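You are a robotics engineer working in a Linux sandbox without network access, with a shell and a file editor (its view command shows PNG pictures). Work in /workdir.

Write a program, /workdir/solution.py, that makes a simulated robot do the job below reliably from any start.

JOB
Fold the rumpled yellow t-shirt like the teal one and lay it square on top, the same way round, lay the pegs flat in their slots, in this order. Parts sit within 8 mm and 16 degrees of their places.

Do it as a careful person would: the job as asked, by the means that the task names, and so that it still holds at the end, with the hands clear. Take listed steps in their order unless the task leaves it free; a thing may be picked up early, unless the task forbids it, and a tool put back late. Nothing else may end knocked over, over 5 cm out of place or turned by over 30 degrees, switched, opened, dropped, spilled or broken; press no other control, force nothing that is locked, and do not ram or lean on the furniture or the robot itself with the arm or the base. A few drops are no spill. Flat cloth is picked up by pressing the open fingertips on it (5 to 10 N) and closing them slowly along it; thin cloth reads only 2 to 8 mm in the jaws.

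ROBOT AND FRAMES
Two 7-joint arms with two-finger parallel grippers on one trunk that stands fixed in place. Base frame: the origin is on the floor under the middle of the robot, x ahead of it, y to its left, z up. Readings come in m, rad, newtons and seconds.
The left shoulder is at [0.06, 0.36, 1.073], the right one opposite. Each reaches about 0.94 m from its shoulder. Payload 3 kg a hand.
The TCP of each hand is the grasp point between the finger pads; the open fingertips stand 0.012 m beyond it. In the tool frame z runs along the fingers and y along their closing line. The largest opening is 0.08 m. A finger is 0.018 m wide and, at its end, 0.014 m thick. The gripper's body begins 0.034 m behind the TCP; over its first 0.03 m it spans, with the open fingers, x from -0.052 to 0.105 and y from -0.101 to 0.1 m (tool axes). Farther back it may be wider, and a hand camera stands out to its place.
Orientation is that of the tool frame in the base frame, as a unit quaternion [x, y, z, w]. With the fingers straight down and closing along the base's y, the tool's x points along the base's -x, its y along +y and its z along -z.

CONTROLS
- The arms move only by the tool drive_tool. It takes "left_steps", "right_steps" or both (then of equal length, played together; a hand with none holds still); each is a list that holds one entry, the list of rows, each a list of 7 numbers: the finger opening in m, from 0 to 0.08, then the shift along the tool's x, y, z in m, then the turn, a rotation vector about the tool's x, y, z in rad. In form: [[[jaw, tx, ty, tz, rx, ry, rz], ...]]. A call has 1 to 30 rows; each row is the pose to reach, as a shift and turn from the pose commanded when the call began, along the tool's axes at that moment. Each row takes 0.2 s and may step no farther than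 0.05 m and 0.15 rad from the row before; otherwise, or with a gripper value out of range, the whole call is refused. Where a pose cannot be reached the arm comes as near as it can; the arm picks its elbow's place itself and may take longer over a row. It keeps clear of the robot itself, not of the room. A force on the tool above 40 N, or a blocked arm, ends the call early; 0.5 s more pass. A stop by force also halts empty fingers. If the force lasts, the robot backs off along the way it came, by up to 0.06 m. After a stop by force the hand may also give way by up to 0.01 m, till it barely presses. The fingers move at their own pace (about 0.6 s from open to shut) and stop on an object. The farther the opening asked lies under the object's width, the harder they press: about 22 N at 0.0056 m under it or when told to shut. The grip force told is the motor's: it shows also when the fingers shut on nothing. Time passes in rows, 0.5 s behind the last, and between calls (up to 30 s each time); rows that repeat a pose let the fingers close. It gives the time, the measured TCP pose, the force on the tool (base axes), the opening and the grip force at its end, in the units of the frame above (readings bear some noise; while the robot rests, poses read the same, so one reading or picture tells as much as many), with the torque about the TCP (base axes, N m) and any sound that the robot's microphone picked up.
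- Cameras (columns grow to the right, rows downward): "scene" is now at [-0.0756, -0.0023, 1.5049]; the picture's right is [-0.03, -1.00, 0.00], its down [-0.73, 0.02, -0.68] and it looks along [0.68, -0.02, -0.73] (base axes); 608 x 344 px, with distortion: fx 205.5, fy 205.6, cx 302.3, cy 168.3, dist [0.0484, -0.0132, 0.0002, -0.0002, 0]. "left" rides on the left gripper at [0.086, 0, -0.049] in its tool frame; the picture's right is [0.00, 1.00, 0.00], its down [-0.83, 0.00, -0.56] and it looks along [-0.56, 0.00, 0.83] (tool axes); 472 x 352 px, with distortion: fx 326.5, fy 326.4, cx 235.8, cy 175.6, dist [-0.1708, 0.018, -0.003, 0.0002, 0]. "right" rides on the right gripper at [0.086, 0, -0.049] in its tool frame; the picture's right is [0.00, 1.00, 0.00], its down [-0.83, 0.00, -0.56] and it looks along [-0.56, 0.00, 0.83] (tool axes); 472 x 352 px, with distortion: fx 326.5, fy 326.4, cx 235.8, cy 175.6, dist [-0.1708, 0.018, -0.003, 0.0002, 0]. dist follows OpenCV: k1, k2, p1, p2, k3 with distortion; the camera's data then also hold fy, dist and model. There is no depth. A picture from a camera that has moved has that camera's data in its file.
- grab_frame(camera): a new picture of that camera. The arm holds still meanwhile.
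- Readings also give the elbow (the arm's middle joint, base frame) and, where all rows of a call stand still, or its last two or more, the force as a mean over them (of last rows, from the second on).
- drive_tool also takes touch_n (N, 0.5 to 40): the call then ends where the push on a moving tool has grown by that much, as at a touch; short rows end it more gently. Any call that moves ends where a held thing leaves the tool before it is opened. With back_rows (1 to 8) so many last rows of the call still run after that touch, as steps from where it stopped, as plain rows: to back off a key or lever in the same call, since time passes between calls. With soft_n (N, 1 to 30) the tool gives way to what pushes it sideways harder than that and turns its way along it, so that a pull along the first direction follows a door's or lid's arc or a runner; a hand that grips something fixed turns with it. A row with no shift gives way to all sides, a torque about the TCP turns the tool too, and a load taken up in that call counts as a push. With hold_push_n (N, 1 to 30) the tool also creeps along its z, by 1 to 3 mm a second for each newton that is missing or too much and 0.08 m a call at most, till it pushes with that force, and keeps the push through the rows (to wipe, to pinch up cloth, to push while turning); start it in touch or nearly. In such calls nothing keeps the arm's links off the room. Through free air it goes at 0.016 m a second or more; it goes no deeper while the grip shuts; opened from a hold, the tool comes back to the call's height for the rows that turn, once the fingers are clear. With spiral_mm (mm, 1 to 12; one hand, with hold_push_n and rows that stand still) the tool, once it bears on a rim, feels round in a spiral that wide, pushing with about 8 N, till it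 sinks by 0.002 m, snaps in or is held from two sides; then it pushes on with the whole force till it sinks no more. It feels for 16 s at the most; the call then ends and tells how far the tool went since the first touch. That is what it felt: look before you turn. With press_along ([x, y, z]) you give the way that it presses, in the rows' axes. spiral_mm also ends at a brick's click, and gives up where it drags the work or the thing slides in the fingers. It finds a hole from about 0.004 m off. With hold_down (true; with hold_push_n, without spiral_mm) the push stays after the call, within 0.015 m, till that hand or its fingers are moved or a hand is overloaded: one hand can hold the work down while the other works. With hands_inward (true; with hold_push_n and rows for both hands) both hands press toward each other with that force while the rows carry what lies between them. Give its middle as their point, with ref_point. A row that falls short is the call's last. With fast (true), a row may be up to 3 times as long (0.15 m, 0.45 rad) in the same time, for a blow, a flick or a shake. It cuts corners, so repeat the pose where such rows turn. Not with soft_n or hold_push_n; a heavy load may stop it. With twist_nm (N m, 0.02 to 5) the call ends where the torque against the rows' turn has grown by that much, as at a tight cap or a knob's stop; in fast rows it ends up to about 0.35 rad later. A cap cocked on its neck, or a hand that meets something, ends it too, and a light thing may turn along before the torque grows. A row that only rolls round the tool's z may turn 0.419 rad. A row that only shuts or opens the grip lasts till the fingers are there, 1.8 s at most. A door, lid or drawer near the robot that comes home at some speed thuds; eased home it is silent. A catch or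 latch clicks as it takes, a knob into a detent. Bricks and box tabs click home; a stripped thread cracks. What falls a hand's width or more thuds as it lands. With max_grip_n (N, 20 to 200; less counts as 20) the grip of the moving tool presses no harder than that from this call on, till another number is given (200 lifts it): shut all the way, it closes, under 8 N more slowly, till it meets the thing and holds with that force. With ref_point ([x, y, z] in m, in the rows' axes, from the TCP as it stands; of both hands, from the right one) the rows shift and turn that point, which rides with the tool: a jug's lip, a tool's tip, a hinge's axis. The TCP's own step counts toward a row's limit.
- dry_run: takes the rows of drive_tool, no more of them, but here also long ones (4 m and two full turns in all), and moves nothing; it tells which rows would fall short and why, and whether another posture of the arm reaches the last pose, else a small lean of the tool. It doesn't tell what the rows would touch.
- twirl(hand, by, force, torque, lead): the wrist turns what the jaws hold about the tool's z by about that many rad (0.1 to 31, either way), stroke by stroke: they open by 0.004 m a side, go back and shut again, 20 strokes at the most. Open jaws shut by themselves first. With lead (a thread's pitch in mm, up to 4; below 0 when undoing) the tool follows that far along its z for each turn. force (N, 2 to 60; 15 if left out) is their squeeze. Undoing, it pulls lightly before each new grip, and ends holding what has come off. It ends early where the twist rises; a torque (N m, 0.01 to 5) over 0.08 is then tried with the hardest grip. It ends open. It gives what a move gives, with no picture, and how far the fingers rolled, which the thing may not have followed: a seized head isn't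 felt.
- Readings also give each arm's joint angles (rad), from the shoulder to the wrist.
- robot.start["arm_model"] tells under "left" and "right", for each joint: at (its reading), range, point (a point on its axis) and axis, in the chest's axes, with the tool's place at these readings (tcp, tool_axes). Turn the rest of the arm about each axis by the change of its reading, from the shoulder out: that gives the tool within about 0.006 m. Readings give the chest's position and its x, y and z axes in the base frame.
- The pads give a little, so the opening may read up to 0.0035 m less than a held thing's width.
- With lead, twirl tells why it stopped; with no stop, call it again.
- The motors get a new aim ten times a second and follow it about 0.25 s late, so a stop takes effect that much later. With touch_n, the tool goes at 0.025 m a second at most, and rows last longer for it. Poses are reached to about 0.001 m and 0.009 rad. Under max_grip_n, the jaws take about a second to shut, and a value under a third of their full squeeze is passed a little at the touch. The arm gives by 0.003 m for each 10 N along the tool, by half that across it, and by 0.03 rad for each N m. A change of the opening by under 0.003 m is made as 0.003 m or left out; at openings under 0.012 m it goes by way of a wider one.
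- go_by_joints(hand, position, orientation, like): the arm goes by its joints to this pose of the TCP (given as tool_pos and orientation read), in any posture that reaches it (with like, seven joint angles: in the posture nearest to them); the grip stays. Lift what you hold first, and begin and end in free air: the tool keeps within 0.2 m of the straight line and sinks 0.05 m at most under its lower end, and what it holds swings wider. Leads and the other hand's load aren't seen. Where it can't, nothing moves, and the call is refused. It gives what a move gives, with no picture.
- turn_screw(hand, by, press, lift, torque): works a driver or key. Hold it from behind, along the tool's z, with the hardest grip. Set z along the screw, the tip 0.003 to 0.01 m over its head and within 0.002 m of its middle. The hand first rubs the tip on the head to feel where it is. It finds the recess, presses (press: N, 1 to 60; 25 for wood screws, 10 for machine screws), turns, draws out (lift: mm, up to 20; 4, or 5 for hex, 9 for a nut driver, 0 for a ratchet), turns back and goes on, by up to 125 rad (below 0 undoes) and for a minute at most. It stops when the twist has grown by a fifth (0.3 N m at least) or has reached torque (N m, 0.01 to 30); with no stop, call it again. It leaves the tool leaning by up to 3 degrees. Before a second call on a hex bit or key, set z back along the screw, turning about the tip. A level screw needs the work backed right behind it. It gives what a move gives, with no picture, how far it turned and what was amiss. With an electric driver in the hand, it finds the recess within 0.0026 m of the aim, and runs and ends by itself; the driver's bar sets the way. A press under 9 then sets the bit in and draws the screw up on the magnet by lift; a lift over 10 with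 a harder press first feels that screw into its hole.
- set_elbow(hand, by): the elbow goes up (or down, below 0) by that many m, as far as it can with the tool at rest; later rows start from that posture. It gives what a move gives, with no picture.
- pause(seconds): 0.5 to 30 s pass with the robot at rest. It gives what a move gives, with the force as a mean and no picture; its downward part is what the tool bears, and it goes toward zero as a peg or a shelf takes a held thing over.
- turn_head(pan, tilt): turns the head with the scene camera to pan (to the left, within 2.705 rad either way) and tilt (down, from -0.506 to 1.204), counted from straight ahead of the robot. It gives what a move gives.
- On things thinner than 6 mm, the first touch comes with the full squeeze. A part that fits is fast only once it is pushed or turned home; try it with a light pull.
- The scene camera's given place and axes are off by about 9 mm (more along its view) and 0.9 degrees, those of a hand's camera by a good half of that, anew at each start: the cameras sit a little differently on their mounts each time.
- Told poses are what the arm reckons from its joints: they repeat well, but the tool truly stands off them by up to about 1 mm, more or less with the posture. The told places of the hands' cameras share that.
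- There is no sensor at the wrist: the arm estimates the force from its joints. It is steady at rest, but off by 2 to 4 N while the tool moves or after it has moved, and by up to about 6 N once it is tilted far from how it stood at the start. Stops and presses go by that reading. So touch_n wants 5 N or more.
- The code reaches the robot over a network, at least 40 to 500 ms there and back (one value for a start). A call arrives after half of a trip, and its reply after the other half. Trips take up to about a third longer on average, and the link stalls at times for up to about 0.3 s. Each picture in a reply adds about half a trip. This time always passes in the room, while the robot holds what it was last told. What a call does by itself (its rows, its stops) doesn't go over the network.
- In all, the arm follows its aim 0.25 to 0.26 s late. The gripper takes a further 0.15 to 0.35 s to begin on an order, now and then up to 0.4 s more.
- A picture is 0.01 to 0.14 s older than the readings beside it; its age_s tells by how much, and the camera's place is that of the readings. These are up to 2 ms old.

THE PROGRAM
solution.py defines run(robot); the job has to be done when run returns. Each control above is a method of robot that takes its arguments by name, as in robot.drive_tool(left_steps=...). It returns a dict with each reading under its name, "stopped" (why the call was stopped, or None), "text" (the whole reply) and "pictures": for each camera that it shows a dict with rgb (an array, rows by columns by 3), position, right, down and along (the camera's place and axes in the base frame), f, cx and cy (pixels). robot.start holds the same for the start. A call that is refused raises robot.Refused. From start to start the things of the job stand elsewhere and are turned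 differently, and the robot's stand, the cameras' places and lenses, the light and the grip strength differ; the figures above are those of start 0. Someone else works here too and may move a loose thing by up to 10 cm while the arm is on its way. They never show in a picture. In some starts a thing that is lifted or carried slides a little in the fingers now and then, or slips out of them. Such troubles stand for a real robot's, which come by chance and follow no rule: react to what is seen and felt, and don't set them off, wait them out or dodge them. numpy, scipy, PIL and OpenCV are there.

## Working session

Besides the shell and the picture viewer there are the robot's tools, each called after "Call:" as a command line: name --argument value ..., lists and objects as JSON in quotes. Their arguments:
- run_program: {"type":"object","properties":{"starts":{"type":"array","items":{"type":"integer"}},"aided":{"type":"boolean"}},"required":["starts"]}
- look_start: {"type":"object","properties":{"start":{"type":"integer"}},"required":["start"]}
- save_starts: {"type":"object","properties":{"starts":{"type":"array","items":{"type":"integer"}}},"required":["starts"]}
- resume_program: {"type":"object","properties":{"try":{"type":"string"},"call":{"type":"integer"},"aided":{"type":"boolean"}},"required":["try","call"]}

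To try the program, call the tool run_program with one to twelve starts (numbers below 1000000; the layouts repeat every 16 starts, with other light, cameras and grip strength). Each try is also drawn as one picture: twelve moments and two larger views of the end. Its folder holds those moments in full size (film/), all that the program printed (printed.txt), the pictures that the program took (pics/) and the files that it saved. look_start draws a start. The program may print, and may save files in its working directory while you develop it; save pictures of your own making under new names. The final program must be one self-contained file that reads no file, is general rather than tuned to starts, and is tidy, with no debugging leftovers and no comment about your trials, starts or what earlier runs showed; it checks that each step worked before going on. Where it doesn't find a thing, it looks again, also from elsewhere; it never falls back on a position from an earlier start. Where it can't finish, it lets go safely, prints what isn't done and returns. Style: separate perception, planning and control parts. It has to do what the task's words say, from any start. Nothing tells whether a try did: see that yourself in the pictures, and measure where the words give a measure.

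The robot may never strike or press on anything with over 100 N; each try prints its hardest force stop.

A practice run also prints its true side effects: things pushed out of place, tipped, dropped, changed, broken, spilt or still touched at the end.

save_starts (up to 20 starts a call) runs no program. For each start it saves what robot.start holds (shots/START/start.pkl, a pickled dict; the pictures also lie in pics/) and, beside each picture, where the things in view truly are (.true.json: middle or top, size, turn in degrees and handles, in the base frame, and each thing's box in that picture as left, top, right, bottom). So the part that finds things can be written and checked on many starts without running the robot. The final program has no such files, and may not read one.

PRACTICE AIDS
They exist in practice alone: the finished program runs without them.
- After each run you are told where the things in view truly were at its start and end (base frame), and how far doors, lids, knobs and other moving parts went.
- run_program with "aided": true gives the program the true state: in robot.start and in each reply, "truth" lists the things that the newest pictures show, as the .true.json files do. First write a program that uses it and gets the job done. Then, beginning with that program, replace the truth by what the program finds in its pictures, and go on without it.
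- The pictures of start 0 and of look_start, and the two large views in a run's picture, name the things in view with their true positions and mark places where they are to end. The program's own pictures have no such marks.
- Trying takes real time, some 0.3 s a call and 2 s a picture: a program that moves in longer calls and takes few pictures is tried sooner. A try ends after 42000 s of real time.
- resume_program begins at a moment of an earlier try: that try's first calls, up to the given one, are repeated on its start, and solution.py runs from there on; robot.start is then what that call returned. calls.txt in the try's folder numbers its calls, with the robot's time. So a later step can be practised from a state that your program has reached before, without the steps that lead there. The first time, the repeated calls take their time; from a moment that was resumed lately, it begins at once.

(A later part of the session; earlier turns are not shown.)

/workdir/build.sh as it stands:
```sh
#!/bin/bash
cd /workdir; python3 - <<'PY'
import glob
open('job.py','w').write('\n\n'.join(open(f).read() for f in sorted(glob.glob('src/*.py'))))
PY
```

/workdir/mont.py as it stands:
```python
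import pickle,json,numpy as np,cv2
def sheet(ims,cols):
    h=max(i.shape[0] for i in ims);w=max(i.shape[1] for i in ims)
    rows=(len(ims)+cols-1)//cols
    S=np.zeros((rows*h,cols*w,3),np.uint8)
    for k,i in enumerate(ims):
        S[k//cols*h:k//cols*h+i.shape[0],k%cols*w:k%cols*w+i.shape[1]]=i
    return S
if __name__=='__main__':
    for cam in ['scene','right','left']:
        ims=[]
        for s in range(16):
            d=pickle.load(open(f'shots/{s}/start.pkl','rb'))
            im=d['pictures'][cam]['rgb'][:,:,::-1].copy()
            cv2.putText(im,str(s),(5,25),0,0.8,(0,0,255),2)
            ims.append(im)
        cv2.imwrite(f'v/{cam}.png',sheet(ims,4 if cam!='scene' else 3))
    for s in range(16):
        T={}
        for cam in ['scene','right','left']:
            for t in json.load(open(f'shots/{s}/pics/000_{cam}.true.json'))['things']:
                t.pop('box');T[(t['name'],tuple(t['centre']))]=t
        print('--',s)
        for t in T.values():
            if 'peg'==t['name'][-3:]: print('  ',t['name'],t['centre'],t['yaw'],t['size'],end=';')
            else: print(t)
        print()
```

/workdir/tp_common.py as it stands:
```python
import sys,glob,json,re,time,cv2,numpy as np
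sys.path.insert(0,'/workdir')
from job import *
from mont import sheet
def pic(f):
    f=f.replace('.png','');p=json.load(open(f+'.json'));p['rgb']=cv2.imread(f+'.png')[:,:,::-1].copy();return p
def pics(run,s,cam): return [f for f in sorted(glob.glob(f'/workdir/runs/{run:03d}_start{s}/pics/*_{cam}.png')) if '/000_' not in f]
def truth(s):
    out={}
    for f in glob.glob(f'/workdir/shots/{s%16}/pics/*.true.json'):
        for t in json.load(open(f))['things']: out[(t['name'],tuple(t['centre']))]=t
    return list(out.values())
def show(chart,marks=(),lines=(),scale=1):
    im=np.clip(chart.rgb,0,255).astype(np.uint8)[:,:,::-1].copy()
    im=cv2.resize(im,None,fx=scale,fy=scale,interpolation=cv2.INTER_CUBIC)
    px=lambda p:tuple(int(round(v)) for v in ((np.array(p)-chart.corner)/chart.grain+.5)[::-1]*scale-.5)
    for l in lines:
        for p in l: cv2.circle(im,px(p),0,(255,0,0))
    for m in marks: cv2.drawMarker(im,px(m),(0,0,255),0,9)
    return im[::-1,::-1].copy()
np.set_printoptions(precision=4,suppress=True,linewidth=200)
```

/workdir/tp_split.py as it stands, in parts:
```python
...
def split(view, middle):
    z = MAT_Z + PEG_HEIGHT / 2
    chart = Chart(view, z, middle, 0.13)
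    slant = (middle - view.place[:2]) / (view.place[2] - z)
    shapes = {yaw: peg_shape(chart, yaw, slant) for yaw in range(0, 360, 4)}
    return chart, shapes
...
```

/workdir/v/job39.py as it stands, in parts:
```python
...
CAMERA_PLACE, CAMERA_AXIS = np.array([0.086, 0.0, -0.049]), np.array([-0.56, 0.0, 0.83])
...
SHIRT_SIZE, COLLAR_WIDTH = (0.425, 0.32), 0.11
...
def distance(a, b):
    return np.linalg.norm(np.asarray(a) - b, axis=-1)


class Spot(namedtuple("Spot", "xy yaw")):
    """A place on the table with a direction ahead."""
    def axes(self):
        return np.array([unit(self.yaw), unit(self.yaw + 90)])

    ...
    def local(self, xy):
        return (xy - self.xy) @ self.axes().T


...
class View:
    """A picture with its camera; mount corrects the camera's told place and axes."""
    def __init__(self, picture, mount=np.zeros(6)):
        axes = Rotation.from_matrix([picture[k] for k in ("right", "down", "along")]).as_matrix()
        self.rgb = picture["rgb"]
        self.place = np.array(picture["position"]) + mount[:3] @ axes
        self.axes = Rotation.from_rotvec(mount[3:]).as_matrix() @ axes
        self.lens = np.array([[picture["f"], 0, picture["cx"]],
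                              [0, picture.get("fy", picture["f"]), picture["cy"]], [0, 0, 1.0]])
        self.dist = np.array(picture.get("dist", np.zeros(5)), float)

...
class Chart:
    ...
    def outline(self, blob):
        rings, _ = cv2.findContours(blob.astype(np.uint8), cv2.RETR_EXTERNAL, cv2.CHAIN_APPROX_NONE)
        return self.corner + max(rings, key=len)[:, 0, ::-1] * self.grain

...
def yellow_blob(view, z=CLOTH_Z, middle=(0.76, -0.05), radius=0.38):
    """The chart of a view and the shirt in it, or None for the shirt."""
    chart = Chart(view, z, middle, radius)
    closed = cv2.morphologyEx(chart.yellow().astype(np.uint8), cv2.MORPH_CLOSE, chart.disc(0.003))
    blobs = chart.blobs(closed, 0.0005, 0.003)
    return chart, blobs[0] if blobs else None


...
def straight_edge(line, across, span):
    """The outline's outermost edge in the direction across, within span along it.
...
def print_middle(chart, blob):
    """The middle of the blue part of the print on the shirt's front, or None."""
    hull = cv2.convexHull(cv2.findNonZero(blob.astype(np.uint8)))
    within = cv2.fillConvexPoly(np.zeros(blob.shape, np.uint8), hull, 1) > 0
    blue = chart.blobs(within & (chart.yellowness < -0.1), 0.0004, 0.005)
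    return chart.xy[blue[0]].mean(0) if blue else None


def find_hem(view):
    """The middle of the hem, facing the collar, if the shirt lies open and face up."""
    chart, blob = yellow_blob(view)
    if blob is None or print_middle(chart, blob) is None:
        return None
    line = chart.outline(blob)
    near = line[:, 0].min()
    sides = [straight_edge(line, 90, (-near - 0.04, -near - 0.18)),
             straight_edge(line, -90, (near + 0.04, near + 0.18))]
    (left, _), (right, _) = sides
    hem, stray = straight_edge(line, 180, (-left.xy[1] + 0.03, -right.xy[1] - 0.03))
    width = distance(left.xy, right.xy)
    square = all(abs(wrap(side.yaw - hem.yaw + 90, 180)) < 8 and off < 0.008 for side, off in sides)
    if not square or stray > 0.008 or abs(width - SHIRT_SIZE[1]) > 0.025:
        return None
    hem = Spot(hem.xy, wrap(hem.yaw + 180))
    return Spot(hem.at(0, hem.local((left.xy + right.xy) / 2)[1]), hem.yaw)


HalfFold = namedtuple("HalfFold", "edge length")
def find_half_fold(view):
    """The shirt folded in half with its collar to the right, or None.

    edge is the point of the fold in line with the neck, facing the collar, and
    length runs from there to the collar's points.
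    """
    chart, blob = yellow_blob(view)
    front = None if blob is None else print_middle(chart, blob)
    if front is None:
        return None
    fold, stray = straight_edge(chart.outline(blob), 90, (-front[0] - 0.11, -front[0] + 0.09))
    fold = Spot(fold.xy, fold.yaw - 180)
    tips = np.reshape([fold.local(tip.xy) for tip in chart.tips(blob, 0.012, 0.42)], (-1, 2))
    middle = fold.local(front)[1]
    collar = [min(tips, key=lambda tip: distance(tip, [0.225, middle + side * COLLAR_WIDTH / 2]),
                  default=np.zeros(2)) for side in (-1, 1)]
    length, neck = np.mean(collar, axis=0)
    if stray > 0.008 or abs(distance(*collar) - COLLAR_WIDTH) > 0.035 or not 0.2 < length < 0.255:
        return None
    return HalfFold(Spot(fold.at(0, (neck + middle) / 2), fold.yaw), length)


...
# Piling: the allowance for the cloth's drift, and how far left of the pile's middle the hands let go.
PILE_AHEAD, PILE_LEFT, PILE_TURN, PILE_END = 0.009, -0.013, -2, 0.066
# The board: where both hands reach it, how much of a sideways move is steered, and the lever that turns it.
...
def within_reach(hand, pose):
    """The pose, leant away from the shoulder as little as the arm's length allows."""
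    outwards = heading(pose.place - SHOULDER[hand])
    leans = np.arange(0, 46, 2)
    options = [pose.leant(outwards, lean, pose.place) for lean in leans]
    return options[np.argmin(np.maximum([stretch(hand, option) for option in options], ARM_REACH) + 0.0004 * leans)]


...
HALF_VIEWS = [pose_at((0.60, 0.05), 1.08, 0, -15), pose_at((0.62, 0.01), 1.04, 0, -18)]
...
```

View /workdir/v/a.png

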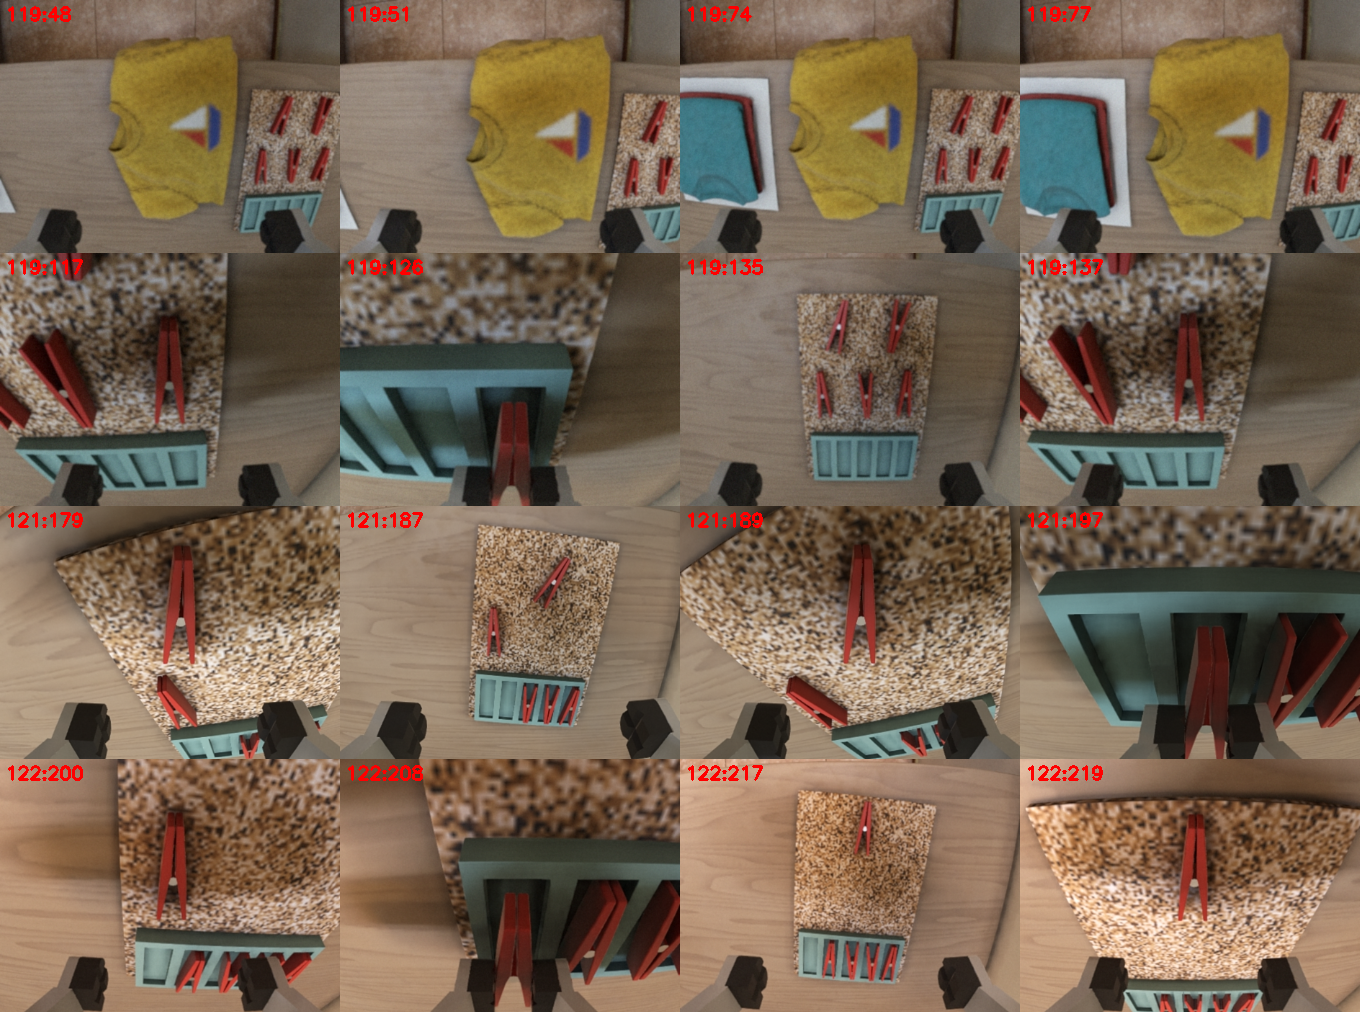

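```bash
cd /workdir; cat > tp_hf2.py <<'E'
from tp_common import *
import os
cams=[within_reach('left',p) for p in HALF_VIEWS];cams=[P.place+P.axes@CAMERA_PLACE for P in cams]
ims=[]
def new(view):
    chart,blob=yellow_blob(view);front=None if blob is None else print_middle(chart,blob)
    if front is None: return None
    line=chart.outline(blob)
    fold,stray=straight_edge(line,90,(-front[0]-.11,-front[0]+.09));fold=Spot(fold.xy,fold.yaw-180)
    line,middle=fold.local(line),fold.local(front)[1]
    collar=[min(line,key=lambda p:distance(p,[.27,middle+k*.06])) for k in(-1,1)]
    return chart,fold,stray,collar,middle
for d in sorted(glob.glob('runs/02[789]_*')+glob.glob('runs/030_*')+glob.glob('runs/03[89]_*')):
    run,s=int(d[5:8]),int(d.split('start')[1]);F=pics(run,s,'left');L=[pic(f) for f in F[:16]]
    at=[p for p in L if min(distance(p['position'],c) for c in cams)<.01]
    if not at: continue
    v=View(at[0]);o=find_half_fold(v);n=new(v)
    if n is None: print(run,s,'none',o);continue
    chart,fold,stray,col,mid=n;ln,neck=np.mean(col,0)
    print(run,s,'old',o and '%.0f %.0f'%(o.length*1000,(fold.local(o.edge.xy)[1]-mid)*2000),'| new len %.0f neck %.0f w %.0f stray %.1f'%(ln*1000,(neck-mid)*1000,distance(*col)*1000,stray*1000))
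    if o is None or s in(105,119,124):
        im=show(chart,[fold.at(*c) for c in col]+[fold.at(0,mid)])[220:660,130:560].copy();cv2.putText(im,f'{run} {s}',(5,20),0,.7,(0,0,255),2);ims.append(im)
cv2.imwrite('v/a.png',sheet(ims,3))
E
python3 tp_hf2.py | paste - - 
```

```text
27 48 old 233 -3 | new len 233 neck -3 w 108 stray 1.2	27 49 old 243 -1 | new len 243 neck -1 w 112 stray 0.6
27 50 old 246 1 | new len 246 neck 1 w 110 stray 0.7	27 52 old 239 -6 | new len 239 neck -5 w 109 stray 0.5
27 54 old 244 -7 | new len 244 neck -6 w 110 stray 1.3	27 56 old 243 0 | new len 243 neck 0 w 106 stray 0.6
27 57 old 231 -13 | new len 231 neck -12 w 103 stray 1.2	27 58 old 243 -4 | new len 243 neck -4 w 110 stray 0.5
27 59 old 233 -12 | new len 233 neck -11 w 102 stray 1.7	27 60 old 245 -5 | new len 245 neck -4 w 111 stray 0.6
27 61 old 232 -14 | new len 232 neck -13 w 100 stray 0.9	27 62 old 241 -3 | new len 241 neck -4 w 106 stray 0.8
28 64 old 235 -3 | new len 235 neck -3 w 107 stray 0.7	28 65 old 235 -12 | new len 235 neck -12 w 101 stray 0.9
28 67 old 241 -9 | new len 241 neck -9 w 113 stray 1.0	28 68 old 241 -4 | new len 241 neck -4 w 112 stray 0.6
28 69 old 234 -3 | new len 234 neck -3 w 109 stray 0.7	28 71 old 232 -19 | new len 232 neck -18 w 108 stray 1.4
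28 72 old 238 -8 | new len 238 neck -6 w 108 stray 2.5	28 73 old None | new len 198 neck -3 w 120 stray 1.3
28 75 old 237 -4 | new len 237 neck -4 w 104 stray 1.5	28 76 old 239 -4 | new len 239 neck -4 w 109 stray 0.8
28 77 old 239 -4 | new len 239 neck -4 w 104 stray 1.4	28 79 old 239 -5 | new len 239 neck -5 w 107 stray 0.5
29 80 old None | new len 198 neck -4 w 114 stray 1.3	29 83 old None | new len 196 neck 0 w 101 stray 0.6
29 84 old 244 -4 | new len 244 neck -4 w 111 stray 0.6	29 85 old 240 -6 | new len 240 neck -6 w 108 stray 1.5
29 86 old 243 -15 | new len 243 neck -13 w 108 stray 1.3	29 87 old 226 -4 | new len 226 neck -4 w 99 stray 1.4
29 88 old 237 -17 | new len 237 neck -17 w 108 stray 1.2	29 89 old None | new len 197 neck 1 w 124 stray 1.4
30 100 old 233 -5 | new len 233 neck -5 w 103 stray 0.9	30 101 old 242 -0 | new len 242 neck -0 w 109 stray 0.7
30 102 old 247 -10 | new len 247 neck -9 w 107 stray 1.7	30 103 old 239 -13 | new len 239 neck -11 w 105 stray 0.9
30 92 old 238 -9 | new len 238 neck -9 w 108 stray 0.6	30 93 old 237 -1 | new len 237 neck -3 w 105 stray 0.5
30 94 old 239 -0 | new len 239 neck -0 w 109 stray 0.6	30 95 old 242 -1 | new len 242 neck -1 w 109 stray 0.5
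30 97 old 232 -3 | new len 232 neck -3 w 91 stray 1.4	30 98 old 237 -2 | new len 237 neck -2 w 107 stray 1.3
30 99 old 240 -3 | new len 240 neck -3 w 110 stray 0.7	38 104 old 245 1 | new len 245 neck 1 w 108 stray 0.8
38 105 old 237 -15 | new len 237 neck -14 w 108 stray 1.1	38 106 old 235 -2 | new len 235 neck -2 w 103 stray 1.0
38 107 old 242 -8 | new len 242 neck -7 w 102 stray 0.8	38 108 old 239 -0 | new len 239 neck -0 w 100 stray 0.6
38 109 old 243 -7 | new len 243 neck -7 w 106 stray 0.8	38 110 old 243 -3 | new len 243 neck -3 w 106 stray 1.5
38 111 old 238 -2 | new len 238 neck -2 w 103 stray 0.7	38 112 old 241 -3 | new len 241 neck -3 w 105 stray 1.6
38 113 old 234 -7 | new len 234 neck -5 w 108 stray 1.1	38 114 old 246 -4 | new len 246 neck -4 w 108 stray 1.0
38 115 old 238 -5 | new len 238 neck -5 w 108 stray 0.7	39 116 old 238 2 | new len 238 neck 2 w 104 stray 2.2
39 117 old 246 1 | new len 246 neck 1 w 109 stray 0.7	39 118 old 245 -3 | new len 245 neck -3 w 110 stray 0.9
39 119 old 231 5 | new len 230 neck -5 w 100 stray 1.2	39 120 old 238 -3 | new len 238 neck -3 w 105 stray 0.6
39 121 old 251 -3 | new len 251 neck -3 w 110 stray 2.1	39 122 old 234 3 | new len 234 neck 2 w 104 stray 0.7
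39 123 old 241 -8 | new len 241 neck -7 w 112 stray 0.8	39 124 old 227 -8 | new len 227 neck -7 w 105 stray 0.8
39 125 old 243 -4 | new len 243 neck -4 w 112 stray 0.8	39 126 old 245 -5 | new len 245 neck -5 w 104 stray 0.2
39 127 old 240 -3 | new len 240 neck -3 w 111 stray 1.0	
```

View /workdir/v/a.png

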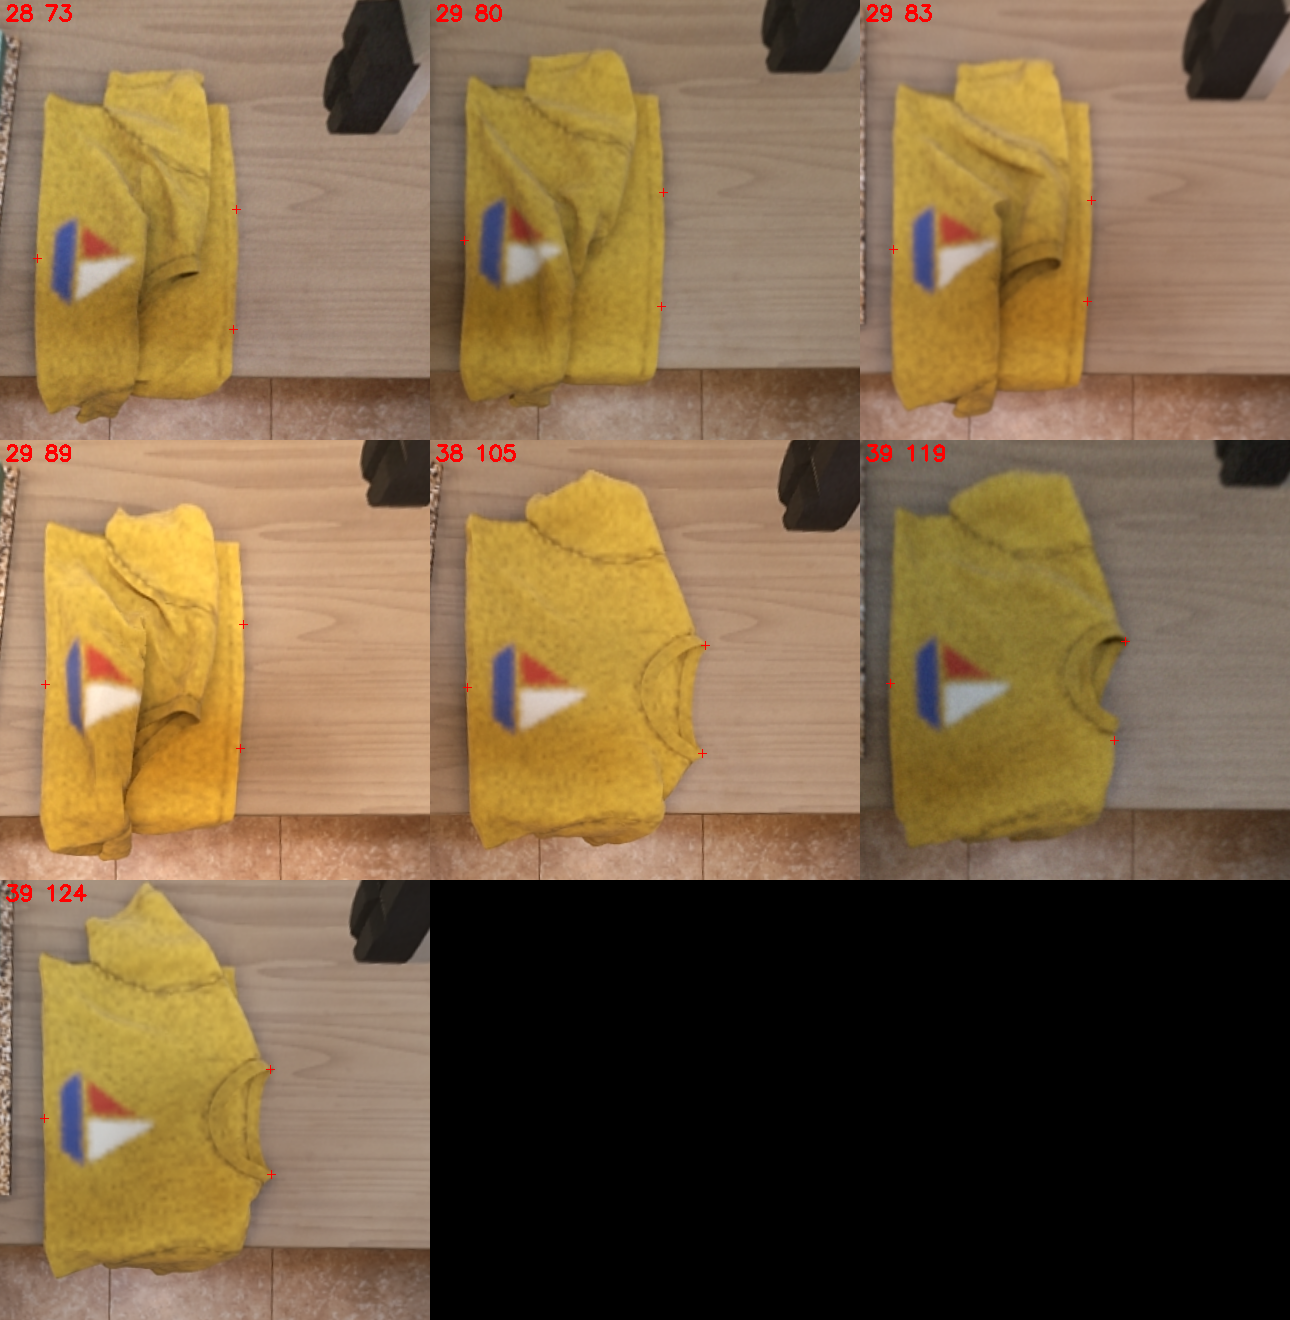

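```bash
cd /workdir; python3 - <<'E'
p='src/2_perception.py';s=open(p).read()
a=s.index("    fold, stray = straight_edge(chart.outline(blob), 90,");b=s.index("        return None\n    return HalfFold(")
s=s[:a]+'''    line = chart.outline(blob)
    fold, stray = straight_edge(line, 90, (-front[0] - 0.11, -front[0] + 0.09))
    fold = Spot(fold.xy, fold.yaw - 180)
    line, middle = fold.local(line), fold.local(front)[1]
    collar = [line[distance(line, [0.27, middle + side * COLLAR_WIDTH / 2]).argmin()] for side in (-1, 1)]
    length, neck = np.mean(collar, axis=0)
    if stray > 0.008 or not 0.212 < length < 0.265:
'''+s[b:]
open(p,'w').write(s)
p='src/3_planning.py';s=open(p).read()
s=s.replace("PILE_END = 0.009, -0.013, -2, 0.066","PILE_END = 0.009, -0.008, -1, 0.066")
open(p,'w').write(s)
E
./build.sh; diff job.py v/job39.py; python3 tp_hf2.py | awk '{print $1,$2,$4,$5,$9,$11}' | paste - - - - - -; cp job.py solution.py; cp job.py v/job40.py
```

```text
343,344c343
<     line = chart.outline(blob)
<     fold, stray = straight_edge(line, 90, (-front[0] - 0.11, -front[0] + 0.09))
---
>     fold, stray = straight_edge(chart.outline(blob), 90, (-front[0] - 0.11, -front[0] + 0.09))
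346,347c345,348
<     line, middle = fold.local(line), fold.local(front)[1]
<     collar = [line[distance(line, [0.27, middle + side * COLLAR_WIDTH / 2]).argmin()] for side in (-1, 1)]
---
>     tips = np.reshape([fold.local(tip.xy) for tip in chart.tips(blob, 0.012, 0.42)], (-1, 2))
>     middle = fold.local(front)[1]
>     collar = [min(tips, key=lambda tip: distance(tip, [0.225, middle + side * COLLAR_WIDTH / 2]),
>                   default=np.zeros(2)) for side in (-1, 1)]
349c350
<     if stray > 0.008 or not 0.212 < length < 0.265:
---
>     if stray > 0.008 or abs(distance(*collar) - COLLAR_WIDTH) > 0.035 or not 0.2 < length < 0.255:
575c576
< PILE_AHEAD, PILE_LEFT, PILE_TURN, PILE_END = 0.009, -0.008, -1, 0.066
---
> PILE_AHEAD, PILE_LEFT, PILE_TURN, PILE_END = 0.009, -0.013, -2, 0.066
27 48 233 -2 233 -3	27 49 243 -1 243 -1	27 50 246 1 246 1	27 52 239 -4 239 -5	27 54 244 -6 244 -6	27 56 243 0 243 0
27 57 231 -12 231 -12	27 58 243 -2 243 -4	27 59 233 -11 233 -11	27 60 245 -3 245 -4	27 61 232 -13 232 -13	27 62 241 -3 241 -4
28 64 235 -2 235 -3	28 65 235 -12 235 -12	28 67 241 -9 241 -9	28 68 241 -2 241 -4	28 69 234 -3 234 -3	28 71 232 -18 232 -18
28 72 238 -6 238 -6	28 73 None | neck w	28 75 237 -4 237 -4	28 76 239 -3 239 -4	28 77 239 -4 239 -4	28 79 239 -4 239 -5
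29 80 None | neck w	29 83 None | neck w	29 84 244 -3 244 -4	29 85 240 -5 240 -6	29 86 243 -13 243 -13	29 87 226 -4 226 -4
29 88 237 -17 237 -17	29 89 None | neck w	30 100 233 -5 233 -5	30 101 242 -0 242 -0	30 102 247 -9 247 -9	30 103 239 -11 239 -11
30 92 238 -9 238 -9	30 93 237 -3 237 -3	30 94 239 -0 239 -0	30 95 242 -1 242 -1	30 97 232 -3 232 -3	30 98 237 -2 237 -2
30 99 240 -2 240 -3	38 104 245 1 245 1	38 105 237 -14 237 -14	38 106 235 -2 235 -2	38 107 242 -6 242 -7	38 108 239 -0 239 -0
38 109 243 -6 243 -7	38 110 243 -3 243 -3	38 111 238 -2 238 -2	38 112 241 -3 241 -3	38 113 234 -5 234 -5	38 114 246 -3 246 -4
38 115 238 -3 238 -5	39 116 238 2 238 2	39 117 246 1 246 1	39 118 245 -2 245 -3	39 119 231 2 230 -5	39 120 238 -3 238 -3
39 121 251 -1 251 -3	39 122 234 2 234 2	39 123 241 -7 241 -7	39 124 227 -6 227 -7	39 125 243 -2 243 -4	39 126 245 -4 245 -5
39 127 240 -2 240 -3					
```

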